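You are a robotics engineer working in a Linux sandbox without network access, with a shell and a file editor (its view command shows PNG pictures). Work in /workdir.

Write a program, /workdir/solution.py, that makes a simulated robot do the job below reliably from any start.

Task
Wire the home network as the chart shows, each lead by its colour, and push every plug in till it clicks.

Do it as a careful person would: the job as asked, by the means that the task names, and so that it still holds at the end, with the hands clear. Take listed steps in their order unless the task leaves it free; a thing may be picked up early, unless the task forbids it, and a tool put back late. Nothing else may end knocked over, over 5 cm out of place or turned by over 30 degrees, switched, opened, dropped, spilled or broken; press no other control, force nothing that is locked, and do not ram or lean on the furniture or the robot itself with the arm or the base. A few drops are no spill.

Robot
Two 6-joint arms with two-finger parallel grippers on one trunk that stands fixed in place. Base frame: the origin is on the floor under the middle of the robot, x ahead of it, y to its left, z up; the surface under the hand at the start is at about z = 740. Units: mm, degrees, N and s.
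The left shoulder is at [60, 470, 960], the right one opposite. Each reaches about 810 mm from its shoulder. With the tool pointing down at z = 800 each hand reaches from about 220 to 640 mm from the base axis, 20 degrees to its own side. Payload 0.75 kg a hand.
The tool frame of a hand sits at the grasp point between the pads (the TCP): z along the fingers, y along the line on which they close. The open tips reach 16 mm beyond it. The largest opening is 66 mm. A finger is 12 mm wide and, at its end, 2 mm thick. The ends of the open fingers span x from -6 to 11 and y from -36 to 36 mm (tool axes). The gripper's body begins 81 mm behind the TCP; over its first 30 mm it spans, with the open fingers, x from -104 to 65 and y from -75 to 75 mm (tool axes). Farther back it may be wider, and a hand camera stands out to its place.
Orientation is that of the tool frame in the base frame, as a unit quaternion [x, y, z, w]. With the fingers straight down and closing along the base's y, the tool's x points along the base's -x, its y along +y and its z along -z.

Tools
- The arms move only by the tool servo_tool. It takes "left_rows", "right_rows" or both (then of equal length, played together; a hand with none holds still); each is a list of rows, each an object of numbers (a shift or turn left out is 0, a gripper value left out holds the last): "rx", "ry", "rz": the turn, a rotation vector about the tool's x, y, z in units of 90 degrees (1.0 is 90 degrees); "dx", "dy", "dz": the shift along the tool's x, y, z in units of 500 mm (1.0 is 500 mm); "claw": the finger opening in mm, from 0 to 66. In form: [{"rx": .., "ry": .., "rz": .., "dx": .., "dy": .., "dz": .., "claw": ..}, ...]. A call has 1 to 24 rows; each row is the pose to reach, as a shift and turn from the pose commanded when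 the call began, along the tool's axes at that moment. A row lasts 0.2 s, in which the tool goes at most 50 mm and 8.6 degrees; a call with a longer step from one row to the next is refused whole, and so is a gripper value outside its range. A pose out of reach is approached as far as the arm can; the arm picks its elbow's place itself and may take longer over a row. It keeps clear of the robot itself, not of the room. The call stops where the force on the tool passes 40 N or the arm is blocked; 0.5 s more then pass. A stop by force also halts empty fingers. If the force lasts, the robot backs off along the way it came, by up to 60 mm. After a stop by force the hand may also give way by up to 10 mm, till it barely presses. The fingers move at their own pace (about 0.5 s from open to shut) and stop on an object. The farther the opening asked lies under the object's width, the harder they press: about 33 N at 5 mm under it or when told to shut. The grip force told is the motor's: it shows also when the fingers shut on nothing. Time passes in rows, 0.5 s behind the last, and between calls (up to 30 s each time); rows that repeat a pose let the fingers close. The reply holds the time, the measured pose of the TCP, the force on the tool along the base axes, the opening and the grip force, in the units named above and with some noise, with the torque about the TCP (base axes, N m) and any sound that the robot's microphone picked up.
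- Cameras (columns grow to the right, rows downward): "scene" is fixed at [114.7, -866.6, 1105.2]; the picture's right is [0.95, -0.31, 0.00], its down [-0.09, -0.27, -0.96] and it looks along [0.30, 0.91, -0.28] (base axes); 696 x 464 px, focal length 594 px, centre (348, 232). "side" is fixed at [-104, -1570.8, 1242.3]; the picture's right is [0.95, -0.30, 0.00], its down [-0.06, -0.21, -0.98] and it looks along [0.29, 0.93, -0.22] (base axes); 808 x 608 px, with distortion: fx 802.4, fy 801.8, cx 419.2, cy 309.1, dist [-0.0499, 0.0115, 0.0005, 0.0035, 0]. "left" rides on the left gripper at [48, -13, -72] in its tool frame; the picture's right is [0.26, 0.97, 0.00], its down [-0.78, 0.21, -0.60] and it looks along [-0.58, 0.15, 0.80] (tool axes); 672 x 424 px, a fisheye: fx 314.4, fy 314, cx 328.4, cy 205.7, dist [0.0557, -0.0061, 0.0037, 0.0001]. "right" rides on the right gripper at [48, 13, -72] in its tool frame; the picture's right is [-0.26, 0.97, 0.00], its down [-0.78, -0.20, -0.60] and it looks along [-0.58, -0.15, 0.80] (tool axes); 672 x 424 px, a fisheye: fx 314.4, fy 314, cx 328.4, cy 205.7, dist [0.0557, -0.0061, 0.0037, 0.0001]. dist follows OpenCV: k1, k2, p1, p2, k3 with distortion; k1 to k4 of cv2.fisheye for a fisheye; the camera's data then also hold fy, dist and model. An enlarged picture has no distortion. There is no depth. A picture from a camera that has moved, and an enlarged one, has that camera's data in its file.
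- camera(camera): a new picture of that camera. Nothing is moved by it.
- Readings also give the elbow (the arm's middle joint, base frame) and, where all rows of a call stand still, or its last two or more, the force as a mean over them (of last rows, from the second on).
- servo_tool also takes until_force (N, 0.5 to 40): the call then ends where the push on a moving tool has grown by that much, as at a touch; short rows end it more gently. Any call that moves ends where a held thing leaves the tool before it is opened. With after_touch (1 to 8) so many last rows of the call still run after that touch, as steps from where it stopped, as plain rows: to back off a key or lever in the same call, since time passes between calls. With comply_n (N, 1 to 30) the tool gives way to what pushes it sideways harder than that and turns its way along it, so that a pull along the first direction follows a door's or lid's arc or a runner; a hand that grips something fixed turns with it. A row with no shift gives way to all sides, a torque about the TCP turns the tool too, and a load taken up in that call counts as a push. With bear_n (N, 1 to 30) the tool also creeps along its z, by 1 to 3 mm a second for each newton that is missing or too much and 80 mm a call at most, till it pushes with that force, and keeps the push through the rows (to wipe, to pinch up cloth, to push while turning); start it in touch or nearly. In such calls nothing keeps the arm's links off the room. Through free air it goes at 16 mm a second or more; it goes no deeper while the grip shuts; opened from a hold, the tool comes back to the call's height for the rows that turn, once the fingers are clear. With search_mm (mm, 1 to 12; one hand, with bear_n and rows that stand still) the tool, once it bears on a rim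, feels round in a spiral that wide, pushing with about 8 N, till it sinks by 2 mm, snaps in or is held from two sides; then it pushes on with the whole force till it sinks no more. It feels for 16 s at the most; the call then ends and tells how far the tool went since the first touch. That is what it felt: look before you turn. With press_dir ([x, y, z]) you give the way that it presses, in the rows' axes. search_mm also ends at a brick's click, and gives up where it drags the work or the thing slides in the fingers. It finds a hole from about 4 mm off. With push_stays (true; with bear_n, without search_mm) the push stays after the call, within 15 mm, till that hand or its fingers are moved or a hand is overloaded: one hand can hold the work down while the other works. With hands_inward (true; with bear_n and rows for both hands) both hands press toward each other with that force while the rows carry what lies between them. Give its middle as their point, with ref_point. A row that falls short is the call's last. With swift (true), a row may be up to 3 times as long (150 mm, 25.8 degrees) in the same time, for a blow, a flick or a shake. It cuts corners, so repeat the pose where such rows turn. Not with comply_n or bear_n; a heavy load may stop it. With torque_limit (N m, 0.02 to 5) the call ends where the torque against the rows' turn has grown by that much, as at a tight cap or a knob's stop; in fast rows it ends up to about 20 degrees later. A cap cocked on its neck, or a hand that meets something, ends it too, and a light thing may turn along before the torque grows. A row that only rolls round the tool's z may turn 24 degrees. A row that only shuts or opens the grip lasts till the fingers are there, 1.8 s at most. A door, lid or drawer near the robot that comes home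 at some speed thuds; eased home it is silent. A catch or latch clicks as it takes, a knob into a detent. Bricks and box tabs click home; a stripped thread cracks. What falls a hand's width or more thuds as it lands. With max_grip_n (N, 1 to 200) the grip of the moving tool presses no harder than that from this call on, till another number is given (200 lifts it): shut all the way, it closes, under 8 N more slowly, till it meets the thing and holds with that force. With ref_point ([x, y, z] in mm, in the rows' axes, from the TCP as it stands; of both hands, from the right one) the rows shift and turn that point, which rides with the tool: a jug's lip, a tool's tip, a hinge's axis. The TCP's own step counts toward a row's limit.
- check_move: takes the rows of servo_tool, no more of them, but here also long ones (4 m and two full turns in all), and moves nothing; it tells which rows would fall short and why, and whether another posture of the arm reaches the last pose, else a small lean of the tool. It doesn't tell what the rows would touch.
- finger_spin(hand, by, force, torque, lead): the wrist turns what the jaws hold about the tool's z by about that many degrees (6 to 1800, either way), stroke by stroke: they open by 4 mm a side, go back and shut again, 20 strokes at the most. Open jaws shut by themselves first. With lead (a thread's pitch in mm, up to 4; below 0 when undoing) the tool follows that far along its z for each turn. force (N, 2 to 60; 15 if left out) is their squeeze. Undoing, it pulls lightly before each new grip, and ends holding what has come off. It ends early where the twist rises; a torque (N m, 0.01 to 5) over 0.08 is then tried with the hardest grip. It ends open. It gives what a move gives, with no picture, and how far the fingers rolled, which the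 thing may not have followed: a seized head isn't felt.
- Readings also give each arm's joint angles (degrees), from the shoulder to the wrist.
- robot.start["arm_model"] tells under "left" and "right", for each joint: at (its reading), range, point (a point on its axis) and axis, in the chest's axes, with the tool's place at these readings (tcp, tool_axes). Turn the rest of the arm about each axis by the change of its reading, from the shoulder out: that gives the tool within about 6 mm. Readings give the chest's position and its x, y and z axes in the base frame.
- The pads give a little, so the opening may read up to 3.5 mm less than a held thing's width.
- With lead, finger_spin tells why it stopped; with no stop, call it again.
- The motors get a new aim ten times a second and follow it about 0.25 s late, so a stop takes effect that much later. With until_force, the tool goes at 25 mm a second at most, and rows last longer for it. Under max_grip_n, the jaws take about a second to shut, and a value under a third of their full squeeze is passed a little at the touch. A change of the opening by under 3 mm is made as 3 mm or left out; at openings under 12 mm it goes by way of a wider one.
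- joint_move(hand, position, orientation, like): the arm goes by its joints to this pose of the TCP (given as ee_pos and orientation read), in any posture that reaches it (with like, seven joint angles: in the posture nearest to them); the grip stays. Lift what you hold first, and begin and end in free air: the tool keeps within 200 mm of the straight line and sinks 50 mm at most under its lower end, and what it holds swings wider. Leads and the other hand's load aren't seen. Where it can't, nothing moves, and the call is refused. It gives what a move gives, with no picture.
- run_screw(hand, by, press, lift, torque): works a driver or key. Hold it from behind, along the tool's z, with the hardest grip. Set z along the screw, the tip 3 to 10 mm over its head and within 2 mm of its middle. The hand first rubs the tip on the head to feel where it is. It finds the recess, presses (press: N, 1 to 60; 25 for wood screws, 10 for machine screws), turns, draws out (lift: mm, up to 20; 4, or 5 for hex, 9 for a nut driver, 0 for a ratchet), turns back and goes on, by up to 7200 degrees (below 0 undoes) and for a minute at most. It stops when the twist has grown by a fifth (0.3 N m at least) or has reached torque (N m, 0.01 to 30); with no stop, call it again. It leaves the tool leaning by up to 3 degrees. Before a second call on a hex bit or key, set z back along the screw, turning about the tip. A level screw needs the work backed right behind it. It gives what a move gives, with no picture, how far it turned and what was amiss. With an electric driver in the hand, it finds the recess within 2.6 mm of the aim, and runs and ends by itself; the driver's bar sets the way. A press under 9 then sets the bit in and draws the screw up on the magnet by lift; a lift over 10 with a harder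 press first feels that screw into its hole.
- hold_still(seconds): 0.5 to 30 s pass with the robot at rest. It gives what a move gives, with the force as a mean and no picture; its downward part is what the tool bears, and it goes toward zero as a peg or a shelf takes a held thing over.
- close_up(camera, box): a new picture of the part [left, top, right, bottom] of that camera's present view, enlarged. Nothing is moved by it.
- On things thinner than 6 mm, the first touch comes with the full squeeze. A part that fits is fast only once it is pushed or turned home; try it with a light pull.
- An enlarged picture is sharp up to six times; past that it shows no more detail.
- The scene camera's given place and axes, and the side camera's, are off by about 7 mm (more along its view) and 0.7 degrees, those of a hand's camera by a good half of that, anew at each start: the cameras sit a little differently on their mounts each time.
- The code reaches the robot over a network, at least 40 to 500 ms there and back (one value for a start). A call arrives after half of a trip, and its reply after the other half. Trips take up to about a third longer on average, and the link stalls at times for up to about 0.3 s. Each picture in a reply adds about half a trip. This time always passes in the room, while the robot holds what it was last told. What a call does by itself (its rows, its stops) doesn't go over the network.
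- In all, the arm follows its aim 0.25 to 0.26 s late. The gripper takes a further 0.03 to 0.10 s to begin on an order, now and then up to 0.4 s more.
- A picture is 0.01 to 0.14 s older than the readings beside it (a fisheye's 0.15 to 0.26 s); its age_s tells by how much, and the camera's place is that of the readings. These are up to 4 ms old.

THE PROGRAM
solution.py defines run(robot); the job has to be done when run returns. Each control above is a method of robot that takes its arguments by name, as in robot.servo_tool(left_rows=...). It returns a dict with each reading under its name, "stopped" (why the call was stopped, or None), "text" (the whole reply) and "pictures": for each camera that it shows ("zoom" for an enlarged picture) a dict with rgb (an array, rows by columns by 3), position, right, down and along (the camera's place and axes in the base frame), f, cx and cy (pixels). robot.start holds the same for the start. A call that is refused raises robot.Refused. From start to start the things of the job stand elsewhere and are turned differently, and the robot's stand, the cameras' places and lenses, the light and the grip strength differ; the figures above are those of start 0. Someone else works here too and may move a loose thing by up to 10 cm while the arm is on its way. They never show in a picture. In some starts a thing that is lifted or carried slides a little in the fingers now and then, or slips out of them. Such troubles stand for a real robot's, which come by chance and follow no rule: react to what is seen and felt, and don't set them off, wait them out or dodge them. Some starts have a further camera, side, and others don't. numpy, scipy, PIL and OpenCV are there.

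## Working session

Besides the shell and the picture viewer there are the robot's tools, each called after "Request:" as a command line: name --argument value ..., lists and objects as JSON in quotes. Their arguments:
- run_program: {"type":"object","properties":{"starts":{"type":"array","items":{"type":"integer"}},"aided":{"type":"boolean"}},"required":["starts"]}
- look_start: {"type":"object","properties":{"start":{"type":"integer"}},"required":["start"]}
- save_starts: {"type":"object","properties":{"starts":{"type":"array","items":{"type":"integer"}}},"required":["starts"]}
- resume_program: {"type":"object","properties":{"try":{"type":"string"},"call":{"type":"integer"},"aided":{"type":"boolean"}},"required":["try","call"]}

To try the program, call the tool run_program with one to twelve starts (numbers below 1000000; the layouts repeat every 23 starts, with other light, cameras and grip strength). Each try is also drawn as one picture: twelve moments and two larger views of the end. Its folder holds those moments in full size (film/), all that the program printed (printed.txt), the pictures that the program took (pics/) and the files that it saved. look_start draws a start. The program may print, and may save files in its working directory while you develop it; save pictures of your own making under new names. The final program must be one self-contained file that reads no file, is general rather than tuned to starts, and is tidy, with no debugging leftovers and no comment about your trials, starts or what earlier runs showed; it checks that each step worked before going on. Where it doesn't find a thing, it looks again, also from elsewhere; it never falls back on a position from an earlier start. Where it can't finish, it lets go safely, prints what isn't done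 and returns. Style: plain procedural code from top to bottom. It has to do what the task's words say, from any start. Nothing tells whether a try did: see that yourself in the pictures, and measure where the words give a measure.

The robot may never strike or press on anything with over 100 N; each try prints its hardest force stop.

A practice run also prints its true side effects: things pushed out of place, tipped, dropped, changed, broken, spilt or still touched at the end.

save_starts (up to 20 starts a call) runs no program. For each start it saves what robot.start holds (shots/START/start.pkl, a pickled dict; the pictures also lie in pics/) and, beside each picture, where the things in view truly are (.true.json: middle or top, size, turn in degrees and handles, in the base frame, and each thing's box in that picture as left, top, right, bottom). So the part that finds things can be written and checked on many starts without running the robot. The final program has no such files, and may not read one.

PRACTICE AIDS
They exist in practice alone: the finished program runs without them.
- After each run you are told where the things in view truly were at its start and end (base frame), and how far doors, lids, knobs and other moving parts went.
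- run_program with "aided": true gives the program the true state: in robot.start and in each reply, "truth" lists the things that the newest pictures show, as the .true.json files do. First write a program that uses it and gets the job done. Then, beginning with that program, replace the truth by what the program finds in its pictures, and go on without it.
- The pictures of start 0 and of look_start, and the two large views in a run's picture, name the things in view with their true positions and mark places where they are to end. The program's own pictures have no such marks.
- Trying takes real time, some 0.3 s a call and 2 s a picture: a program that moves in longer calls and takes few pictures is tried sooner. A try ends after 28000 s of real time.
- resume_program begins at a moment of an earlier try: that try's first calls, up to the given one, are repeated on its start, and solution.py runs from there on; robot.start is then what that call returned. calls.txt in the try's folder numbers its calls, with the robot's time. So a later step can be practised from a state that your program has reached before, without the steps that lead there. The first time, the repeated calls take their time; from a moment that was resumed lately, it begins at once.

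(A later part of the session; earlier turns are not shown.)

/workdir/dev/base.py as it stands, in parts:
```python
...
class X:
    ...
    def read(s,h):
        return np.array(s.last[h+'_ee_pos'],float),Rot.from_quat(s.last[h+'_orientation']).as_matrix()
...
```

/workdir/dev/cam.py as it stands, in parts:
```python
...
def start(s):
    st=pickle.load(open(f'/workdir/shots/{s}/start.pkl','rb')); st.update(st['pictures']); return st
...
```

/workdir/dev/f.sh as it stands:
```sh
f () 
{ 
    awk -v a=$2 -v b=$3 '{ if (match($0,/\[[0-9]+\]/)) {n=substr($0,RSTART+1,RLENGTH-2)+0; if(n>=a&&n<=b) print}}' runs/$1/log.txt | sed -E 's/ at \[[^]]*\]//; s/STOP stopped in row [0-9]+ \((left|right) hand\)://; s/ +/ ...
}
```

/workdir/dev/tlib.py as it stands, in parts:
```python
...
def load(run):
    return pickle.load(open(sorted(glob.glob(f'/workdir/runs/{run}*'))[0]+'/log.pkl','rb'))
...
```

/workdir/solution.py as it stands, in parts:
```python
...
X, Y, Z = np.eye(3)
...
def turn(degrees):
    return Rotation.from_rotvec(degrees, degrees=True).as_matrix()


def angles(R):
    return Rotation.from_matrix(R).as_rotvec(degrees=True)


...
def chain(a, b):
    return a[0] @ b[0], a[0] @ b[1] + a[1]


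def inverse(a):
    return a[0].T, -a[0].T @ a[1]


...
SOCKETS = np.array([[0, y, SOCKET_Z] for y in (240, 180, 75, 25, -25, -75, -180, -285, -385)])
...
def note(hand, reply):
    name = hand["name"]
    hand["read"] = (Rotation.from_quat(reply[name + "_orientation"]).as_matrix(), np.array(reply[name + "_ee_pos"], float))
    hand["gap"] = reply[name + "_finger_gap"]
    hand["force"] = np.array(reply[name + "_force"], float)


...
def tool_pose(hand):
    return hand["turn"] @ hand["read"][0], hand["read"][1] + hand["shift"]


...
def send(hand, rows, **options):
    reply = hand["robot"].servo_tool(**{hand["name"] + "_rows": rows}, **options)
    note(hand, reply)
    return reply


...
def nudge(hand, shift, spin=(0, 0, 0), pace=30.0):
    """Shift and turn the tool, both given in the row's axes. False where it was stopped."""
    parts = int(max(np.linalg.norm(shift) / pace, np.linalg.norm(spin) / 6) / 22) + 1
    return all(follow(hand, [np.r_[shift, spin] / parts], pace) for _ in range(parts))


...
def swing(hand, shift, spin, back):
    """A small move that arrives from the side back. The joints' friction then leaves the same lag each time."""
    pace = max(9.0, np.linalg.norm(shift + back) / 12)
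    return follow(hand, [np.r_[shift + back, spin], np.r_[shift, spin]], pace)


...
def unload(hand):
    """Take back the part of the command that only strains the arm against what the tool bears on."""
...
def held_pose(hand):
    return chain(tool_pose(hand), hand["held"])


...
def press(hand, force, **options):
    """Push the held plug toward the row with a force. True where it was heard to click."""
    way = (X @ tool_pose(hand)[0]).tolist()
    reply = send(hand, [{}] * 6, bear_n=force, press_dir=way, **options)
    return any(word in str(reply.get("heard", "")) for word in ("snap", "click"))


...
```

```bash
cd /workdir && source dev/f.sh; f 017_start4 118 165 200 | grep -v "fit_to\|unload"
```

```text
 [118] . r d [-47.4 -66.5 0.6] F [ 2.3 2.6 -1. ] gap 66.0 
 [119] . r d [ -5.7 -0.4 -50. ] F [-0.1 0.4 1.6] gap 66.0 
 [120] . r d [ -6.7 -1.6 -10.4] F [-0.1 -0.3 2. ] gap 66.0 
 [122] look pic 31 right True (120, 0.9) [-518. 3.6 -740. ] [-0.7 1.2 -3. ]
 [122] < hover_over red@[ -86.2 -158.2 7.1] h-12
 [122] grip [0.00,[-3.0, 1.5, 30.0]]
 [123] . r d [0. 0. 0.] F [0.3 0.7 0.9] gap 29.9 
 [124] . r d [ 19.6 -4.5 -35.2] F [-1.6 -2.1 1.8] gap 29.9 
 [125] . r d [4.6 1.2 2.5] F [-1.3 -1.9 1. ] gap 29.9 
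 [126] . r d [ 1.8 -0.4 0.5] F [-1.7 -1.4 1.4] gap 29.9 
 [128] . r d [ -0.2 -0.1 -20. ] F [-1.8 -2. 1.9] gap 29.9 
 [129] . r d [ 0. 0. -2.3] F [-2.8 -2. 1.3] gap 29.9 
 [130] . r d [0. 0. 0.] F [-2.3 -2.3 1.3] gap 13.9 
 [130] < close_on True
 [131] . r d [ 0.3 0.2 36. ] nose [ -62.2 -163.3 32.6] [ -1.3 -0.1 -11.3] F [ 2.4 2.4 -2.1] gap 13.9 
 [131] < pick_up True
 [132] held True <[ -86.5 -158.6 32.7] [ -1.1 -0. -11. ]> TRUE [ -88. -158. 33.] h-11.0 t90
 [132] < carries_cord False
 [132] > insert right 5 
 [133] . r d [ 0.2 0.2 34.4] nose [ -65.3 -166.2 65.1] [ -1.5 0.3 -11.2] F [ 1.2 0.4 -3. ] gap 13.9 
 [134] . r d [ 3.5 86.7 0.7] nose [-47.2 -72.3 77.2] [ 0.9 -0.9 -0.2] F [-2.1 -2.9 0.5] gap 13.9 
 [135] . r d [ 2.4 -2.6 -15.7] nose [-44.6 -72.7 62. ] [ 0.8 -0.8 0. ] F [-1.4 -1.5 1.2] gap 13.9 
 [137] look pic 35 right True (83, 0.61) [-518.2 4.8 -740.9] [-0.7 1.7 -2.8]
 [137] held True <[-68. -73. 61.4] [ 0.9 -0.4 0.1]> TRUE [-68. -73. 62.] h0.0 t90
 [138] . r d [ 30.9 -2.1 -28.6] nose [-13. -74.9 31.7] [0.2 0.1 0.2] F [-3.3 -3.3 0.6] gap 13.9 
 [140] look pic 37 right True (58, 0.61) [-518.5 4.8 -741.1] [-0.6 1.7 -2.8]
 [140] held True <[-37.4 -74.9 31.8] [ 0.3 -0.1 0.2]> TRUE [-38. -75. 32.] h0.0 t90
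 [141] . r d [ 6.7 -0.1 0.7] nose [ -6.6 -74.1 32.5] [ 0.3 -0.1 0.2] F [-2.9 -3.3 0.3] gap 13.9 
 [142] . r d [ 3.2 -0.6 0.3] nose [ -3.4 -74.4 33.5] [ 0.3 -0.1 0.2] F [-2.7 -2.8 0.9] gap 13.9 
 [143] . r d [ 0.8 -0.4 -0.3] nose [ -1.7 -73.9 32.6] [0.3 0. 0.2] F [-3.1 -3.4 0.3] gap 13.9 
 [144] . r d [-0.7 -0.7 0.2] nose [ -3.8 -74.5 33.9] [ 0.2 -0.2 0.1] F [-2.5 -2.5 -0.1] gap 13.9 
 [145] . r d [ 1.2 -0.3 -0.5] nose [ -2.4 -75.8 32.6] [ 0.2 -0.2 0.1] F [-3. -2.8 0.9] gap 13.9 
 [146] . r d [-0.1 0.6 0.2] nose [ -2.7 -74.5 33.1] [ 0.2 -0.2 0.1] F [-3.2 -2.8 0.3] gap 13.9 
 [146] > push_home right False
 [147] . r d [0. 0. 0.] nose [ 0.4 -67.6 30.1] [0. 0.6 0.5] F [-9.9 -5.4 3.1] gap 13.9 {'bear_n': 8, 'comply_n': 3} 
 [147] < push_home False
 [148] . r d [-7.5 4.2 0.4] nose [ 0.4 -66.9 30.2] [0.2 0.4 0.3] F [-1.6 0. 0. ] gap 13.9 
 [149] . r d [-22.4 0.2 0.2] nose [-18. -74.6 19.6] [-0.8 0.9 -0.1] F [ 3.2 4. -1.7] gap 13.9 
 [150] . r d [ 4.3 -1. 13.2] nose [-15.1 -72.5 46.8] [ 0.9 -1.3 0.2] F [-2.7 -2.8 0.6] gap 13.9 
 [151] . r d [ 2.1 -2.4 -13.2] nose [-10.8 -75. 33.5] [ 0.2 0.1 -0.2] F [-2.5 -3.3 0.8] gap 13.9 
 [152] . r d [-2.3 -0. -0.6] nose [-13.2 -74.2 32.8] [ 0.2 0.1 -0.2] F [-2.7 -3. 0.4] gap 13.9 
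 [154] look pic 39 right True (64, 0.65) [-518.8 4.9 -741. ] [-0.7 1.7 -2.8]
 [154] held True <[-37.5 -74.1 33. ] [ 0.1 0.1 -0.2]> TRUE [-38. -74. 33.] h0.0 t90
 [155] . r d [ 6.8 -0.6 0. ] nose [ -6.8 -75. 32.4] [ 0.1 0.1 -0.2] F [-2.8 -3.8 0. ] gap 13.9 
 [156] . r d [ 3.4 -0. 0.3] nose [ -3.9 -74.8 33.2] [-0. 0.3 -0.2] F [-3.4 -2.8 0.3] gap 13.9 
 [156] > push_home right True
 [157] . r d [0. 0. 0.] nose [ 1.2 -68.7 30.3] [0.2 2.1 3.5] F [-5.2 6.3 -0.3] gap 13.9 {'bear_n': 10, 'search_mm': 3} ['the right tool went since the first touch: [1.0, 0.3, -0.1]'] 
 [158] . r d [0. 0. 0.] nose [ 1.4 -71.5 31.6] [-0.7 2.4 3.4] F [-12.8 -0.7 -3.3] gap 13.9 {'bear_n': 8, 'comply_n': 3} 
 [158] < push_home False
 [159] . r d [-17.3 16.7 -0.6] nose [ 1.1 -71.3 32.6] [-0.4 1.8 1.5] F [-4.8 1.5 -2.1] gap 13.9 
 [160] . r d [-9. 9.2 -0.4] nose [ 0.9 -71.7 33.8] [-0.7 1.3 0.6] F [-4.9 -2.5 -1.5] gap 13.9 
 [161] . r d [-22.9 0.3 -0.1] nose [-14.7 -77.7 30.2] [-1. 1.1 -0.2] F [ 4.2 5.3 -2. ] gap 13.9 
 [162] . r d [1.4 2.4 2.4] nose [-13.3 -72.9 47.9] [ 1. -0.8 0.1] F [-2.7 -3.6 1.5] gap 13.9 
 [163] . r d [ 0.5 -1.9 -14.5] nose [-12.4 -73.4 32.5] [ 1. -0.8 0.1] F [-2.5 -3.1 0.5] gap 13.9 
 [165] look pic 41 right True (74, 0.73) [-518.7 4.6 -741. ] [-0.6 1.7 -2.9]
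 [165] held True <[-37. -73.7 32.4] [ 0.9 -3.1 -0.3]> TRUE [-37. -74. 32.] h0.0 t94
```

```bash
cd /workdir && cat > /tmp/push.py <<'EOF'
import re,glob,sys,numpy as np
np.set_printoptions(precision=1,suppress=True,linewidth=200)
for f in sorted(glob.glob(f'runs/{sys.argv[1]}*/log.txt')):
    print(f); prev=None; cur=None
    for l in open(f):
        m=re.search(r'\[(\d+)\] \. (\w) d \[([^\]]*)\] at \[([^\]]*)\] nose \[([^\]]*)\] \[([^\]]*)\] F \[([^\]]*)\] gap ([\d.]+)',l)
        if '> insert' in l: sock=int(l.split()[4]); y=(240,180,75,25,-25,-75,-180,-285,-385)[sock]
        if m:
            nose=np.array(m[5].split(),float); F=np.array(m[7].split(),float)
            if cur is not None: cur.append(f"{'S' if 'search' in l else ''}{nose-[0,y,33]}".replace('[ ','[').replace('  ',' '))
            else: prev=(m[1],m[2],nose,F)
        if '> push_home' in l: cur=[]
        if '< push_home' in l:
            print(' ',prev[0],prev[1],sock,prev[2]-[0,y,33],'F',prev[3][:2],'->',' '.join(cur[:2]),len(cur),'OK' if 'True' in l else 'rim'); cur=None
EOF
python3 /tmp/push.py 017_start4; python3 /tmp/push.py 017_start13;  python3 /tmp/push.py 017_start9
```

```text
runs/017_start4/log.txt
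  146 r 5 [-2.7  0.5  0.1] F [-3.2 -2.8] -> [0.4 7.4 -2.9] 1 rim
  156 r 5 [-3.9  0.2  0.2] F [-3.4 -2.8] -> S[1.2 6.3 -2.7] [1.4 3.5 -1.4] 2 rim
  169 r 5 [-2.6  0.  -0.1] F [-3.9 -2.6] -> S[1.4 3.3 -0.9] [1.6 3.7 -1. ] 3 rim
  184 r 5 [-3.1  0.5 -0.1] F [-2.9 -3.6] -> S[1.4 2.2 -1.3] [1.5 3.6 -1.9] 3 rim
  253 l 0 [-3.1  0.3 -0.4] F [-2.6  1.6] -> S[8.2 1.2 0.3] [8.7 1.7 -0.1] 3 OK
  472 r 3 [-2.4 -0.3  0.1] F [-2.1 -5. ] -> [-0.2 9.2 -2.6] 1 rim
  489 r 3 [-1.8  0.4  0.2] F [-1.7 -3.5] -> S[1.2 8.3 -1.3] [1.2 8.7 -2. ] 2 rim
  506 r 3 [-2.4 -0.2  0.1] F [-2.3 -5.4] -> S[1.8 10.2 -3.4] [1.9 10. -3.5] 3 rim
  519 r 3 [-1.7 -0.4  0.1] F [-2.  -4.7] -> S[1.8 6.4 -2.4] [1.8 6.4 -2.4] 3 rim
  578 r 6 [-3.5  0.2  0.2] F [-2.8 -2. ] -> [7.1 -0.6 -1.2] [8.7 -0.9 -1.4] 3 OK
  636 l 1 [-2.1  0.2 -0.1] F [-3.   2.3] -> [6.6 0.5 0. ] [9.6 0.6 0. ] 6 rim
  701 r 5 [-2.6 -0.1 -0.1] F [-2.1 -3.5] -> [2.5 0.1 -1.4] [2.7 -0.4 -1.2] 2 rim
  712 r 5 [-3.6  0.2 -0.3] F [-2.7 -2.5] -> S[2.2 6.2 -4.1] [2.  5.9 -3.8] 3 rim
  725 r 5 [-3.6  0.3 -0.4] F [-3.7 -3.2] -> S[1.5 4.9 -3.7] [1.5 4.5 -2.2] 3 rim
  742 r 5 [-3.2 -0.3 -0.3] F [-3.4 -3.2] -> S[1.3 5.3 -3.5] [1.5 5.3 -3. ] 2 rim
  841 r 3 [-2.6  0.5 -0.3] F [-3.9 -4.9] -> [-0.3 10.2 -2.5] 1 rim
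  851 r 3 [-3.1 -0.1  0.1] F [-2.5 -5.7] -> S[8.5 0. -1. ] [8.9 0. -1. ] 3 OK
  908 r 5 [-3.5  0.3 -0.3] F [-3.4 -3.8] -> [0.2 7.6 -3.8] 1 rim
  918 r 5 [-3.2 -0.1  0.5] F [-2.6 -3.5] -> S[12.5 -1.4 -1.4] 1 OK
  969 r 8 [-2.8 -0.2 -0.4] F [-1.8  0.4] -> [5.9 0.2 -0.1] [7.5 -0.2 -0.7] 4 OK
  1065 r 4 [-4.1 -0.3  0.3] F [-2.5 -3.5] -> [0.4 8.4 -2.2] 1 rim
  1075 r 4 [-3.  -0.2  0.2] F [-2.8 -3.2] -> S[1.5 4.3 -3. ] [1.1 4.1 -2.8] 2 rim
  1085 r 4 [-4.   0.  -0.2] F [-2.5 -3.5] -> S[1.1 7.3 -1.8] [1.3 7.4 -1.9] 2 rim
  1098 r 4 [-3.3 -0.2  0.3] F [-2.7 -3.5] -> S[2.1 5.6 -0.8] [2.2 5.6 -0.8] 3 rim
  1160 l 2 [-3.9 -0.3  0.4] F [-2.8  2.8] -> [0.5 -8.2 -2.9] 1 rim
  1173 l 2 [-1.6  0.4  0. ] F [-2.9  3.8] -> S[15.7 0.5 -1.8] 1 OK
  1275 r 7 [-1.8  0.1 -0.3] F [-2.1 -0.9] -> [4.1 0. -0.2] [7. -0.4 0. ] 3 OK
  1334 r 4 [-2.6  0.3  0.2] F [-2.6 -2.6] -> [0.5 8.8 -3. ] 1 rim
  1344 r 4 [-2.4 -0.4 -0.2] F [-2.8 -3.7] -> S[10.8 -0.5 -1.2] [11. -0.8 -1.9] 4 OK
  1402 l 1 [-2.   0.3  0.3] F [-1.6  2.6] -> [6. -0.9 0.5] [8.3 -0.8 1.1] 5 OK
runs/017_start13/log.txt
  94 r 5 [-3.3  0.4 -0.2] F [-2.2 -4.5] -> [6.1 -0.4 -0.7] [7.6 -0.4 -1. ] 3 OK
  188 r 8 [-3.   0.3 -0.5] F [-2.3 -0.8] -> [6.  0. -0.3] [7.6 0.2 -0.2] 3 OK
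  286 l 0 [-3.  -0.3 -0.2] F [-2.4  1.3] -> S[5.3 -0.6 -0.1] [5.1 -0.6 0. ] 5 OK
  354 l 1 [-3.2 -0.4 -1.1] F [-2.4  1.4] -> [5.7 -0.5 -1.8] [7. -0.7 -2. ] 4 OK
  450 l 2 [-2.7 -0.1  0.2] F [-3.5  3.5] -> [6.8 -0.4 -0.3] [7.7 -0.8 -0.1] 3 OK
  546 r 6 [-2.7  0.3  0.4] F [-2.  -2.4] -> [6.6 -0.2 -0.8] [7.9 0. -1. ] 4 OK
  606 l 3 [-2.4  0.   0.4] F [-3.7  3.5] -> [0.4 -1.2 -2.2] 1 rim
  623 l 3 [-3.3 -0.8 -0.1] F [-3.6  3.5] -> S[5.3 -0.4 -1.4] [5.4 -0.5 -1.4] 5 OK
  839 r 7 [-1.9 -0.5  0.2] F [-2.3 -1.6] -> [6.9 -0.3 -0.7] [8.2 -0.5 -1.1] 3 OK
  897 r 4 [-2.   0.3  0. ] F [-2.8 -4.8] -> [-2.1 1.8 -1.9] 1 rim
  907 r 4 [-3.   0.4  0. ] F [-2.7 -5.3] -> S[3.7 -0.4 -2.2] [3.9 -0.4 -2.4] 4 OK
runs/017_start9/log.txt
  98 l 0 [-4.2  0.4  0.1] F [-3.4  1.2] -> [3.4 0.6 1.1] [5. 1.3 1.3] 6 rim
  160 r 6 [-3.4  0.6 -0.1] F [-3.  -2.6] -> [0.1 7.1 -3.7] 1 rim
  169 r 6 [-3.2 -0.3  0.4] F [-3.4 -2.4] -> S[11.9 -1. -0.5] 1 OK
  220 r 5 [-2.8 -0.2 -0.1] F [-3.3 -4.7] -> [7. -0.1 -0.4] [7.8 -0.4 -0.7] 3 OK
  276 r 8 [-3.9  0.   0.6] F [-3.4  0.1] -> [7.7 -0.3 -0.3] [8.9 -0.5 -0.3] 3 OK
  330 l 1 [-4.  -0.2  0.1] F [-2.9  2.4] -> [3.5 0.5 -0.6] [8.4 0.8 -0.4] 4 OK
  491 l 2 [-2.8 -0.4  0.4] F [-3.2  2.8] -> [0.2 -7.1 -2.8] 1 rim
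  505 l 2 [-1.8  0.1 -0.2] F [-2.4  2.9] -> S[9.7 1.5 -1.5] [10.1 2.3 -1.6] 7 rim
  686 l 0 [-2.2  0.1  0.1] F [-2.1  0.7] -> S[8.2 1.3 1. ] [8.9 2.2 0.8] 7 rim
```

```bash
cd /workdir && cat dev/exp.py | head -30; cat dev/t_push.py | head -12; sed -n '140,150p' runs/017_start4/calls.txt | cut -c1-200; grep -n "^ *\[146\] \. r" runs/017_start4/log.txt | cut -c1-220
```

```text
import pickle
np.set_printoptions(precision=2,suppress=True,linewidth=220)
LOG=[];PICS=[];OUT=open('log.txt','w')
def say(*a): print(*a,file=OUT,flush=True)
def save(): pickle.dump(dict(calls=LOG,pics=PICS),open('log.pkl','wb'))
def take(hand,reply):
    n=hand['name']
    hand['read']=(Rotation.from_quat(reply[n+'_orientation']).as_matrix(),np.array(reply[n+'_ee_pos'],float))
    hand['gap']=reply[n+'_finger_gap']; hand['force']=np.array(reply[n+'_force']); hand['q']=reply[n+'_joint angles']
def new_hand(robot,n,O):
    hand=dict(name=n,robot=robot,side=1 if n=='left' else -1,dR=np.eye(3),dp=-np.array(O,float))
    take(hand,robot.start); pic=robot.start['pictures'][n]
    hand['cmd']=hand['read']
    hand['mount']=calibrate_mount(pic,chain(inverse(hand['read']),given_pose(pic)),hand['gap'])
    return hand
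def where(hand): return hand['dR']@hand['read'][0],hand['read'][1]+hand['dp']
def nudge(hand,shift,spin=np.zeros(3),claw=None,step=30,hold=1,tag='',**kw):
    R0,p0=hand['cmd']
    d=R0.T@shift; rv=R0.T@spin
    n=min(int(max(1,np.ceil(np.linalg.norm(d)/step),np.ceil(np.linalg.norm(rv)/6))),24-hold)
    rows=[]
    for k in list(range(1,n+1))+[n]*hold:
        r=dict(zip(('dx','dy','dz','rx','ry','rz'),map(float,np.r_[d/500,rv/90]*k/n)))
        if claw is not None: r['claw']=claw
        rows.append(r)
    q0=hand['q']
    o=hand['robot'].servo_tool(**{hand['name']+'_rows':rows},**kw); take(hand,o)
    hand['cmd']=(turn(spin)@R0,p0+shift)
    extra=[l for l in o['text'].split('\n') if not l.startswith(('left','right','chest','time'))]
    LOG.append(dict(h=hand['name'],cmd=hand['cmd'],read=hand['read'],q=hand['q'],q0=q0,F=hand['force'],kw=kw,stopped=o['stopped'],tag=tag,gap=hand['gap']))
import re,glob,sys,numpy as np
for f in [f for a in sys.argv[1:] for f in sorted(glob.glob(f'/workdir/runs/{a}*/log.txt'))]:
    out=None
    for l in open(f):
        if '> insert' in l: w=l.split('insert')[1].split(); who=w[0][0]+w[1]
        if '> push_home' in l: out=f"{f.split('/')[-2]} {who} "
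        elif '< push_home' in l: print(out,'OK' if 'True' in l else 'FAIL'); out=None
        elif out:
            m=re.search(r'nose \[([^\]]*)\] \[([^\]]*)\] F \[([^\]]*)\]',l)
            if m:
                n,a,F=(np.array(x.split(),float) for x in m.groups())
                out+=f" {'S' if 'search' in l else ''}{n[0]:.1f}({F[0]:.0f},{F[1]:.0f}){'!' if 'passed its' in l else ''}"
140 231.3 s close_up
141 234.4 s servo_tool
142 236.6 s servo_tool
143 239.0 s servo_tool
144 241.3 s servo_tool
145 243.5 s servo_tool
146 245.8 s servo_tool
147 247.6 s servo_tool
148 248.6 s servo_tool
149 250.1 s servo_tool
150 252.3 s servo_tool
215:  [146] . r d [-0.1  0.6  0.2] at [-29.2 -74.5  45.8] nose [ -2.7 -74.5  33.1] [ 0.2 -0.2  0.1] F [-3.2 -2.8  0.3] gap 13.9    [-26  42  63]
```

```bash
cd /workdir && cat > dev/x_push.py <<'EOF'

np.set_printoptions(precision=1,suppress=True,linewidth=220)
def run(robot):
    hand=dict(robot=robot,name='right',side=-1,turn=turn([-0.6,1.7,-2.8]),shift=np.zeros(3),shoulder=np.array([60,-470,960.]),colour='red',fixes=[])
    note(hand,robot.start); hand['shift']=np.array([-29.2,-74.5,45.8])-hand['read'][1]
    hand['held']=chain(inverse(tool_pose(hand)),(np.eye(3),np.array([-2.7-24,-74.5,33.1])))
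    S=SOCKETS[5]; err=lambda g=0:nose(hand)-S+g*X
    def line(gap):
        for k in range(6):
            e=-err(gap)
            if k and abs(e[0])<1.5 and np.linalg.norm(e[1:])<0.6: break
            swing(hand,e*[.9,.7,.6],np.zeros(3),-28*X)
        return nose(hand)
    way=lambda:(X@tool_pose(hand)[0]).tolist()
    for rep in range(2):
        p=line(30); o=[]
        for k in range(5): nudge(hand,2*X); o.append(str(nose(hand)-p))
        print('nudge2',*o)
        p=line(30); nudge(hand,8*X,pace=2); print('nudge8',nose(hand)-p)
        p=line(30); send(hand,[{}],bear_n=8,press_dir=way()); print('bear',nose(hand)-p,hand['force'])
        nudge(hand,-err(30)[0]*X)
        p=line(30); send(hand,[{}],bear_n=8,press_dir=way(),comply_n=3); print('bear comply',nose(hand)-p,hand['force'])
        nudge(hand,-err(30)[0]*X)
        p=line(30); o=[]
        for k in range(3): swing(hand,3*X,np.zeros(3),-28*X); o.append(str(nose(hand)-p))
        print('swing3',*o)
    for rep in range(3):
        line(8); p=line(2.5); swing(hand,7*X,np.zeros(3),-35*X); print('through',p-S,err(),hand['force'])
        nudge(hand,-30*X,pace=6)
        line(8); p=line(2.5); nudge(hand,7*X,pace=2); print('plain',p-S,err(),hand['force'])
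        nudge(hand,-30*X,pace=6)
EOF
cat src/[a-g]_*.py > solution.py; echo >> solution.py; cat dev/x_push.py >> solution.py
```

```text
(no output)
```

Request:
resume_program --try "017_start4" --call 146

```text
start 4: the program ran to its end; ended at 461 s after 108 calls; force stops 0; side effects: net red lead a is still touched; picture: runs/018_start4/film.png
truly, at the start (base frame, mm): yellow lead middle [313.0, -70.0, 743.0]; yellow plug middle [415.0, 4.0, 747.0], turned -80.0 degrees; yellow plug middle [434.0, -105.0, 747.0], turned -80.0 degrees; blue lead middle [294.0, -411.0, 743.0]; blue plug middle [396.0, -339.0, 747.0], turned -81.0 degrees; blue plug middle [414.0, -448.0, 747.0], turned -81.0 degrees; green lead middle [349.0, 82.0, 743.0]; green plug middle [452.0, 153.0, 747.0], turned -81.0 degrees; green plug middle [468.0, 44.0, 747.0], turned -81.0 degrees; red lead middle [317.0, -205.0, 743.0]; red plug middle [438.0, -173.0, 747.0], turned -101.0 degrees; red plug middle [416.0, -281.0, 747.0], turned -101.0 degrees; white lead middle [398.0, 325.0, 748.0]; white plug middle [432.0, 267.0, 747.0], turned -85.0 degrees
truly, at the end (base frame, mm): yellow lead middle [304.0, -43.0, 743.0]; yellow plug middle [414.0, 3.0, 747.0], turned -87.0 degrees; yellow plug middle [416.0, -55.0, 747.0], turned -73.0 degrees; blue lead middle [294.0, -411.0, 743.0]; blue plug middle [396.0, -339.0, 747.0], turned -81.0 degrees; blue plug middle [414.0, -448.0, 747.0], turned -81.0 degrees; green lead middle [343.0, 60.0, 743.0]; green plug middle [440.0, 104.0, 747.0], turned -92.0 degrees; green plug middle [468.0, 44.0, 747.0], turned -79.0 degrees; red lead middle [346.0, -153.0, 746.0]; red plug middle [475.0, -95.0, 758.0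], turned -90.0 degrees; red plug middle [420.0, -278.0, 747.0], turned -127.0 degrees; white lead middle [398.0, 325.0, 748.0]; white plug middle [432.0, 267.0, 747.0], turned -85.0 degrees; wiring chart middle [806.0, -38.0, 873.0], turned -92.0 degrees
nudge2 [ 1.9  0.4 -0.6] [ 3.7  0.2 -0.9] [ 5.7 -0.3 -0.4] [ 7.5  0.  -1. ] [ 9.8 -0.8 -0.7]
nudge8 [8.6 0.1 0.4]
bear [ 3.1  0.4 -0.3] [-2.5 -1.7  0.4]
bear comply [ 3.2  0.6 -0.1] [-2.4 -2.6  0.6]
swing3 [ 3.2 -0.9  0.5] [ 5.9 -0.3 -0.1] [ 7.9 -0.3  0.2]
nudge2 [ 1.9  0.8 -0.2] [3.5 0.9 0.3] [5.1 1.1 0.4] [6.4 1.  0.6] [8.5 1.2 0.5]
nudge8 [7.1 1.3 0.1]
bear [2.9 0.5 0.3] [-3.5 -2.8  0.7]
bear comply [ 2.9  1.  -0.5] [-2.7 -3.6  0.5]
swing3 [2.5 0.2 0. ] [ 4.7 -0.3 -0.7] [ 8.  -0.8 -1.1]
through [-1.8  0.   0.4] [ 3.2 -0.1 -0.1] [-6.3 -6.8  3.7]
plain [-1.7  0.1  0.1] [ 3.2 -0.4 -0.5] [-6.8 -7.   3.1]
through [-2.8  0.1 -0.2] [ 2.6 -0.1  0.5] [-4.2 -3.6  1. ]
plain [-2.2  0.   0.2] [ 2.7 -0.  -0.1] [-5.5 -6.4  1.8]
through [-3.1  0.4 -0.4] [ 3.5 -0.2 -0.9] [-6.6 -5.9  3.4]
plain [-2.  0. -0.] [2.9 0.  1. ] [-6.6 -5.6  1.7]
```

```bash
cd /workdir && python3 - <<'EOF'
s=open('dev/x_push.py').read()
s=s[:s.index('    for rep in range(2):')]+'''    def out():
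        unload(hand); nudge(hand,-X*(max(nose(hand)[0],0)+25),pace=6); line(8)
    out()
    for rep in range(4):
        p=line(2.5); press(hand,8,comply_n=3); print('creep',p-S,err(),hand['force']); out()
    S0=S
    for off in ((0,0),(0,0),(1,0),(-1,0),(0,1),(0,-1),(1.7,0),(-1.7,0),(0,1.7),(0,-1.7)):
        S=S0+np.r_[0,off]
        p=line(2.5); nudge(hand,8*X,pace=2); a=nose(hand)-S0; F=hand['force']; press(hand,8,comply_n=3); print('plain',off,p-S0,a,F,nose(hand)-S0,hand['force']); out()
'''
open('dev/x_push2.py','w').write(s)
EOF
cat src/[a-g]_*.py > solution.py; echo >> solution.py; cat dev/x_push2.py >> solution.py
```

```text
(no output)
```

Request:
resume_program --try "017_start4" --call 146

```text
start 4: the program ran to its end; ended at 593 s after 171 calls; force stops 0; side effects: net red lead a is still touched; picture: runs/019_start4/film.png
truly, at the start (base frame, mm): yellow lead middle [313.0, -70.0, 743.0]; yellow plug middle [415.0, 4.0, 747.0], turned -80.0 degrees; yellow plug middle [434.0, -105.0, 747.0], turned -80.0 degrees; blue lead middle [294.0, -411.0, 743.0]; blue plug middle [396.0, -339.0, 747.0], turned -81.0 degrees; blue plug middle [414.0, -448.0, 747.0], turned -81.0 degrees; green lead middle [349.0, 82.0, 743.0]; green plug middle [452.0, 153.0, 747.0], turned -81.0 degrees; green plug middle [468.0, 44.0, 747.0], turned -81.0 degrees; red lead middle [317.0, -205.0, 743.0]; red plug middle [438.0, -173.0, 747.0], turned -101.0 degrees; red plug middle [416.0, -281.0, 747.0], turned -101.0 degrees; white lead middle [398.0, 325.0, 748.0]; white plug middle [432.0, 267.0, 747.0], turned -85.0 degrees
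truly, at the end (base frame, mm): yellow lead middle [304.0, -43.0, 743.0]; yellow plug middle [414.0, 3.0, 747.0], turned -86.0 degrees; yellow plug middle [416.0, -55.0, 747.0], turned -73.0 degrees; blue lead middle [294.0, -411.0, 743.0]; blue plug middle [396.0, -339.0, 747.0], turned -81.0 degrees; blue plug middle [414.0, -448.0, 747.0], turned -81.0 degrees; green lead middle [343.0, 60.0, 743.0]; green plug middle [440.0, 104.0, 747.0], turned -92.0 degrees; green plug middle [468.0, 44.0, 747.0], turned -79.0 degrees; red lead middle [356.0, -149.0, 750.0]; red plug middle [492.0, -90.0, 771.0], turned -90.0 degrees; red plug middle [420.0, -278.0, 747.0], turned -128.0 degrees; white lead middle [398.0, 325.0, 748.0]; white plug middle [432.0, 267.0, 747.0], turned -85.0 degrees; wiring chart middle [806.0, -38.0, 873.0], turned -92.0 degrees
creep [-2.6  0.3 -0.4] [ 7.3 -0.3 -0.3] [-10.2  -7.3   5.9]
creep [-2.   0.3  0.4] [ 0.4  7.7 -3.4] [-10.   -5.9   1.7]
creep [-1.9 -0.1  0. ] [ 7.1 -0.5 -0.5] [-8.1 -7.   2.9]
creep [-3.1  0.2  0.2] [ 0.5  7.7 -2.9] [-10.7  -5.8   2. ]
plain (0, 0) [-3.6 -0.4 -0.3] [ 2.2  0.2 -0.3] [-4.  -4.8  0.9] [ 7.2 -0.4 -0.3] [-11.4  -9.2   2.4]
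plain (0, 0) [-2.   0.   0.4] [ 3.7 -0.2 -0.8] [-5.9 -5.9  4.2] [ 7.4 -0.3 -0.8] [-9.1 -7.   3.9]
plain (1, 0) [-2.3  1.4 -0.3] [ 0.5  5.6 -2.4] [-6.9 -4.7  1.6] [ 0.5  9.5 -4.2] [-11.   -5.2   3. ]
plain (-1, 0) [-3.6 -0.8  0.1] [ 2.5  0.1 -0.3] [-4.7 -5.8  2. ] [ 7.3 -0.5 -0.4] [-9.5 -7.7  3.3]
plain (0, 1) [-3.1 -0.2  1.5] [ 2.6 -0.   0.3] [-6.2 -5.7  2.4] [ 7.1 -0.3  0.5] [-9.5 -7.6  3.8]
plain (0, -1) [-2.6 -0.4 -0.9] [ 0.2  3.4 -3.1] [-6.  -3.5  2. ] [ 0.4  7.4 -5.5] [-10.   -6.6   2.4]
plain (1.7, 0) [-3.4  1.6 -0.2] [ 0.1  4.3 -0.7] [-5.2 -4.   1.7] [ 0.5  9.1 -3.4] [-10.2  -6.5   1.9]
plain (-1.7, 0) [-3.5 -1.9 -0.1] [ 3.2 -0.2  0.1] [-5.9 -4.6  2.4] [ 7.3 -0.2  0.3] [-11.2  -8.5   4.1]
plain (0, 1.7) [-2.9  0.2  2.3] [ 3.6 -0.4  0.8] [-8.1 -6.7  3.6] [ 6.8 -0.7  0.6] [-9.5 -8.7  4.4]
plain (0, -1.7) [-2.3  0.2 -2. ] [ 1.9  0.3 -1. ] [-7.5 -6.2  2.9] [ 2.1  0.  -1. ] [-8.7 -5.3  7.4]
```

```bash
cd /workdir && source dev/f.sh; f 017_start9 98 112 260 | grep -v "fit_to\|unload" | sed 's/d \[0. 0. 0.\]//; s/the force on the tool passed its limit//'; f 017_start9 505 519 220 | grep -v "fit_to\|unload" | sed 's/d \[0. 0. 0.\]//; s/the force on the tool passed its limit//'; f 017_start4 636 649 220 | grep -v "fit_to\|unload" | sed 's/d \[0. 0. 0.\]//; s/the force on the tool passed its limit//'
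```

```text
 [98] . l d [ 3.1 0.7 -0. ] nose [ -4.2 240.4 33.1] [-0.3 0.5 -0.2] F [-3.4 1.2 0.1] gap 13.8 
 [98] > push_home left False
 [99] . l  nose [ 3.4 240.6 34.1] [-0. 1.1 -0.1] F [-9.2 4. 5.8] gap 13.8 {'bear_n': 8, 'comply_n': 3} 
 [100] . l  nose [ 5. 241.3 34.3] [ 0.3 2.1 -0. ] F [-14.1 4.7 4.1] gap 13.8 {'bear_n': 13, 'comply_n': 3} 
 [101] . l  nose [ 6.3 242.1 34.1] [ 0.5 3. -0.1] F [-17. 4.5 3.9] gap 13.8 {'bear_n': 18, 'comply_n': 3} 
 [102] . l  nose [ 6.9 242.8 33.5] [ 1. 4.3 -0.2] F [-23.8 7. 5.2] gap 13.8 {'bear_n': 24, 'comply_n': 3} 
 [103] . l  nose [ 7.5 243.9 33.6] [ 1.4 5.8 -0.5] F [-33.5 9. 5. ] gap 13.8 {'bear_n': 30, 'comply_n': 3} 
 [104] . l  nose [ 7.3 244.1 33.7] [ 1.2 6.3 -0.9] F [-29.8 5.9 -7.5] gap 13.8 {'bear_n': 30, 'comply_n': 3} 
 [104] < push_home False
 [105] . l d [-12.7 -10.6 -1.3] nose [ 7.7 243.6 33.7] [ 1.6 5.6 -0. ] F [-22.3 5.4 2.2] gap 13.8 
 [106] . l d [-9. -6.1 0.2] nose [ 7.1 242.7 33.9] [1.3 4.6 0.2] F [-7.6 1.5 -4.8] gap 13.8 
 [107] . l d [-3.3 -2.7 -0.7] nose [ 7. 242.4 33.9] [1.3 4.1 0.3] F [-5.3 0.4 -5.2] gap 13.8 
 [108] . l d [-28.9 0.2 -1.3] nose [ 4.5 241.4 37. ] [ 0. 1.5 -0.2] F [ 0.4 0.9 -3.2] gap 13.8  at 40 N (the readings are from after the 
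 [108] < insert False
 [108] > put_down left <[-82. 240. 7.5] [0. 0. 0.]> 50.42
 [109] . l d [-65.7 -2.6 -4.2] nose [-59.9 247. 25.3] [0.5 0.6 0.4] F [ 1.8 -0.3 -2.3] gap 13.8 
 [110] . l d [-1.2 -6.7 8. ] nose [-64.6 241.1 31.8] [0.4 0.8 0.2] F [ 1.5 -0.1 -1.8] gap 13.8 
 [111] . l d [ 4. -1.1 -23.5] nose [-58.8 237.7 17.2] [-0.1 -0.7 -0. ] F [-1.9 1.2 0.9] gap 13.8 
 [112] . l d [-1.9 2.3 -8.4] nose [-56.3 238. 11.9] [-0.3 -1.2 0. ] F [0.2 0.3 0.7] gap 13.8 
 [505] . l d [0.4 0.5 0. ] nose [-1.8 75.1 32.8] [ 0.2 0.4 -0.2] F [-2.4 2.9 0.7] gap 13.8 
 [505] > push_home left True
 [506] . l  nose [ 9.7 76.5 31.5] [1.2 2.7 0.6] F [-3.3 3.1 3.3] gap 13.8 {'bear_n': 10, 'search_mm': 3} it sank and bears again, or is held from two sides; the commanded pose is now th ['the left tool went s
 [507] . l  nose [10.1 77.3 31.4] [1.4 3.6 0.7] F [-7.5 2.7 8.2] gap 13.8 {'bear_n': 8, 'comply_n': 3} 
 [508] . l  nose [10.4 77.7 31.3] [1.8 4.4 0.8] F [-14.6 6.8 7.8] gap 13.8 {'bear_n': 13, 'comply_n': 3} 
 [509] . l  nose [10.6 78.2 31. ] [1.8 5.3 0.7] F [-20.9 11.5 0.4] gap 13.8 {'bear_n': 18, 'comply_n': 3} 
 [510] . l  nose [11. 78.4 30.5] [2. 6.2 0.1] F [-24.5 10.9 2. ] gap 13.8 {'bear_n': 24, 'comply_n': 3} 
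 [511] . l  nose [11.4 78.8 29.9] [ 2.4 7.3 -0.5] F [-27.5 8.6 1.5] gap 14.1 {'bear_n': 30, 'comply_n': 3} 
 [512] . l  nose [11.6 79.2 29.6] [ 2.5 8. -0.9] F [-30.3 8.5 -0.1] gap 14.1 {'bear_n': 30, 'comply_n': 3} 
 [512] < push_home False
 [513] . l d [-29.4 -24.1 -1.3] nose [14.4 78.1 30.4] [ 2.5 5.5 -1.1] F [-2.4 -5.9 -7.6] gap 13.8 ['heard: snap'] 
 [514] . l d [-10.7 -14.4 -1.2] nose [14.3 78.1 30.9] [2.4 5. 0.2] F [ 2.8 -2.9 -15.4] gap 13.8 
 [515] . l d [-0.1 -1.7 -2.3] nose [14.3 78.1 30.9] [2.4 5. 0.2] F [ 0.5 -0.6 -14.6] gap 13.8 
 [516] . l d [-0.1 -0.5 -2.2] nose [14.3 78. 31. ] [2.3 4.9 0.3] F [ -0.8 -0.1 -12.9] gap 13.8 
 [517] . l d [-36.2 0.6 -1.9] nose [10.8 77.1 33.9] [ 0.9 1.9 -0.8] F [ 1.6 1. -5.5] gap 14.1  at 41 N (the readings are from after the 
 [517] < insert False
 [517] > put_down left <[-82. 105. 7.5] [0. 0. 0.]> 47.48
 [518] . l d [-68.8 28.5 -3.3] nose [-2.8 74.6 36.5] [-0.2 0. -1.3] F [-16. 11.7 9. ] gap 13.8  at 48 N (the readings are from after the 
 [518] < put_down False
[518] < move_plug False
[519] . l d [-33.2 0.4 -1.6] nose [-6.2 75.2 39.9] [-1.4 -2.8 -2.1] F [ 26.8 -19.6 -9. ] gap 14.1 
 [636] . l d [ 0.2 0.5 -0.7] nose [ -2.1 180.2 32.9] [0. 1. 0.3] F [-3. 2.3 0.6] gap 13.9 
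 [636] > push_home left False
 [637] . l  nose [ 6.6 180.5 33. ] [0.4 1.5 0.2] F [-7. 3.8 2.5] gap 13.9 {'bear_n': 8, 'comply_n': 3} 
 [638] . l  nose [ 9.6 180.6 33. ] [0.5 2.2 0. ] F [-12.3 4.7 6.7] gap 13.9 {'bear_n': 13, 'comply_n': 3} 
 [639] . l  nose [ 10.4 181.2 32.9] [1. 3.4 0. ] F [-19.7 7.9 5.2] gap 13.9 {'bear_n': 18, 'comply_n': 3} 
 [640] . l  nose [ 11.2 181.6 32.8] [ 1. 4.6 -0.4] F [-25.6 8.4 4.7] gap 13.9 {'bear_n': 24, 'comply_n': 3} 
 [641] . l  nose [ 12.3 182. 32.3] [ 1.3 5.6 -1.1] F [-28.6 8. 2.5] gap 13.9 {'bear_n': 30, 'comply_n': 3} 
 [642] . l  nose [ 12.6 182.6 32.5] [ 1.4 6.3 -1.5] F [-31.6 9.5 -3.4] gap 13.9 {'bear_n': 30, 'comply_n': 3} 
 [642] < push_home False
 [643] . l d [-21.3 -17.4 -1.1] nose [ 14.6 181.8 32.4] [ 1.3 4.8 -0.8] F [-10.4 -0.3 -7. ] gap 13.9 
 [644] . l d [-10.8 -12. -1.3] nose [ 14.7 181.2 32.3] [ 1.6 3.9 -0.3] F [-3.9 -0.6 -6.5] gap 13.9 ['heard: snap'] 
 [645] . l d [-4.6 -5.4 -1. ] nose [ 14.4 181.1 32.4] [1.5 3.7 0.1] F [ -1.2 -1.1 -10.9] gap 13.9 
 [646] . l d [-2.4 -3.3 -1.6] nose [ 14.4 181. 32.4] [1.4 3.6 0.5] F [ -1.3 2.1 -11.5] gap 13.9 
 [647] . l d [-36.3 0.4 -1.7] nose [ 10.7 180.8 35. ] [ 0.4 0.9 -0.1] F [ 1.1 -0.4 -5.8] gap 13.9  at 40 N (the readings are from after the 
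 [647] < insert False
 [647] > put_down left <[-82. 195. 7.5] [0. 0. 0.]> 47.38
 [648] . l d [-68. 15.7 -3.4] nose [-10.9 174.5 36.4] [-0.5 -0.4 -2.4] F [-12.9 5.1 4.2] gap 13.9  at 40 N (the readings are from after the ['heard: pop'] 
 [648] < put_down False
[648] < move_plug False
[649] . l d [-25.1 -0.4 -0.2] nose [-22.6 183.8 28.4] [-0.1 -0.8 -1.5] F [ 2.3 -3.3 -2.3] gap 13.9 
```

```bash
cd /workdir && cat dev/kin.py | head -40; head -30 dev/errmodel.py | cut -c1-200; python3 - <<'EOF'
import pickle
s=pickle.load(open('/workdir/shots/0/start.pkl','rb'))
print(s['arm_model']['left']); print([k for k in s])
EOF
ls runs | head -20 | tr '\n' ' '
```

```text
from cam import *
def fk(model,q,frames=False):
    R=np.eye(3); t=np.zeros(3); A=[];P=[]
    for at,pt,ax,a in zip(model['at'],model['point'],model['axis'],q):
        ax=np.array(ax,float); pt=np.array(pt,float)
        if not ax.any(): continue
        ax/=np.linalg.norm(ax); A.append(R@ax); P.append(R@pt+t)
        Ri=Rot.from_rotvec(ax*(a-at),degrees=True).as_matrix(); t=R@(pt-Ri@pt)+t; R=R@Ri
    Rt=R@np.array(model['tool_axes']).T; p=R@np.array(model['tcp'])+t+[0,0,960]
    return (Rt,p,np.array(A),np.array(P)+[0,0,960]) if frames else (Rt,p)
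import sys; sys.path.insert(0,'dev')
from row import *; from kin import *
g,data=pickle.load(open('dev/rowba.pkl','rb'))
for mode in ['const','tool','joint','joint+tool','joint+toolp','joint+base']:
  allr=[]
  for st in (0,1,3,6,11,16,20):
    s0=start(st); A_=[];b=[]
    for d in data:
      p=d['p']
      if d['st']!=st or p['zoom'] or d['n']<4: continue
      h=p['cam']; R,t=d['pose']; Rm,tm=MOUNT[h]; Rm=Rm@Rot.from_rotvec(d['E'][3:],degrees=True).as_matrix(); tm=tm+d['E'][:3]
      Rt=R@Rm.T; pt=t-Rt@tm+d['O']
      Rr=Rot.from_quat(p['read'][h+'_orientation']).as_matrix(); pr=np.array(p['read'][h+'_ee_pos']); q=p['read'][h+'_joint angles']
      Rf,pf,A,P=fk(s0['arm_model'][h],q,True)
      e=np.r_[pt-pr-[12,-5,0],Rot.from_matrix(Rt@Rr.T).as_rotvec(degrees=True)]
      J=np.r_[np.cross(A,pf-P).T*np.pi/180,A.T]*[1,1,1,2,2,2]
      T=np.block([[Rr*4,np.zeros((3,3))],[np.zeros((3,3)),Rr*3]]); C=np.diag([4,4,4,3,3,3.])
      Z=np.zeros((6,6))
      M={'const':np.c_[C,Z],'tool':np.c_[T,Z],'joint':np.c_[J,Z],'joint+tool':np.c_[J,T],'joint+toolp':np.c_[J,T*[1,1,1,0,0,0]],'joint+base':np.c_[J,C]}[mode]
      row=np.zeros((6,4)); row[:3,:3]=np.diag([10,10,3]); row[:3,3]=np.cross([0,0,1],pr-d['O'])*np.pi/180*1.; row[5,3]=1.
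      A_.append(np.c_[row,M*(h=='left'),M*(h=='right')]); b.append(e)
    A_=np.vstack(A_); b=np.concatenate(b); w=np.tile([1/.7,1/.7,1/.7,1/.25,1/.25,1/.25],len(b)//6)
    x=np.linalg.solve((A_*w[:,None]).T@(A_*w[:,None])+np.eye(A_.shape[1]),(A_*w[:,None]).T@(b*w)); r=(b-A_@x).reshape(-1,6); allr.append(r)
    if mode=='joint+tool': print(st,x[:4]*[10,10,3,1],x[4:16],x[16:])
  print(mode,np.vstack(allr).std(0),len(np.vstack(allr)))
{'at': [50.72, 9.82, 0.0, 81.33, 0.1, 89.79, 50.49], 'range': [[-175.0, 175.0], [-104.0, 70.0], [0.0, 0.0], [2.0, 178.0], [-175.0, 175.0], [-105.0, 126.0], [-175.0, 175.0]], 'point': [[60.0, 470.0, -48.0], [60.0, 470.0, 0.0], [60.0, 470.0, 0.0], [129.5, 385.0, 285.4], [256.1, 230.2, 281.4], [319.4, 152.8, 279.4], [318.2, 154.0, 174.7]], 'axis': [[0.0, 0.0, -1.0], [0.7741, 0.6331, 0.0], [0.0, 0.0, 0.0], [0.7741, 0.6331, 0.0], [-0.633, 0.7739, 0.02], [0.7741, 0.6331, -0.0017], [0.0117, -0.0116, 0.9999]], 'slides': [False, False, False, False, False, False, False], 'tcp': [317.2, 155.1, 79.7], 'tool_axes': [[-0.9999, 0.0032, 0.0109], [0.0033, 0.9999, 0.0116], [-0.0109, 0.0116, -0.9999]]}
['stopped', 'text', 'time', 'left_ee_pos', 'left_orientation', 'left_force', 'left_torque', 'left_finger_gap', 'left_gripper_force', 'left_joint angles', 'left_elbow', 'right_ee_pos', 'right_orientation', 'right_force', 'right_torque', 'right_finger_gap', 'right_gripper_force', 'right_joint angles', 'right_elbow', 'chest position', 'chest axes', 'pictures', 'arm_model']
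003_start0 004_start0 005_start1 005_start11 005_start16 005_start20 005_start3 005_start6 006_start0 007_start0 008_start0 009_start0 010_start0 011_start0 011_start10 011_start3 011_start34 012_start0 013_start0 014_start1 
```

```bash
cd /workdir && python3 - <<'EOF'
s=open('dev/x_push.py').read()
s=s[:s.index('    for rep in range(2):')]+'''    import pickle
    LOG=[]; _send=send
    def rec(shift,spin=(0,0,0)):
        R=tool_pose(hand)[0]; x=np.r_[shift,spin]; n=int(np.linalg.norm(shift)/3)+1
        rows=[dict(zip(("dx","dy","dz","rx","ry","rz"),(np.r_[x[:3]@R/500,x[3:]@R/90]*k/n).tolist())) for k in list(range(1,n+1))+[n]*3]
        r=send(hand,rows); T=hand['turn']
        LOG.append(dict(d=np.r_[x[:3]@T,x[3:]@T],q=r['right_joint angles'],F=r['right_force'],T=r['right_torque'],p=r['right_ee_pos'],o=r['right_orientation']))
        print(x,err(),angles(held_pose(hand)[0]),hand['force'],r.get('heard',''),r['stopped'] or '')
    S=S+[0,-1,0.6]; line(2.5); S=SOCKETS[5]
    rec(np.zeros(3)); rec(8*X); rec([5,-4,0]); rec([5,-4,0])
    for d in ([0,-10,0],[0,10,0],[0,0,10],[0,0,-20],[0,0,10]): rec(d)
    for ax in (Y,Z,X):
        for a in (-3,6,-3): rec([0,0,0],ax*a)
    rec([4,4,0]); rec([-4,-4,0]); rec([8,-8,0]); rec([-8,8,0]); rec([-10,8,0])
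    pickle.dump(LOG,open('stiff.pkl','wb'))
'''
open('dev/x_push3.py','w').write(s)
EOF
cat src/[a-g]_*.py > solution.py; echo >> solution.py; cat dev/x_push3.py >> solution.py
```

```text
(no output)
```

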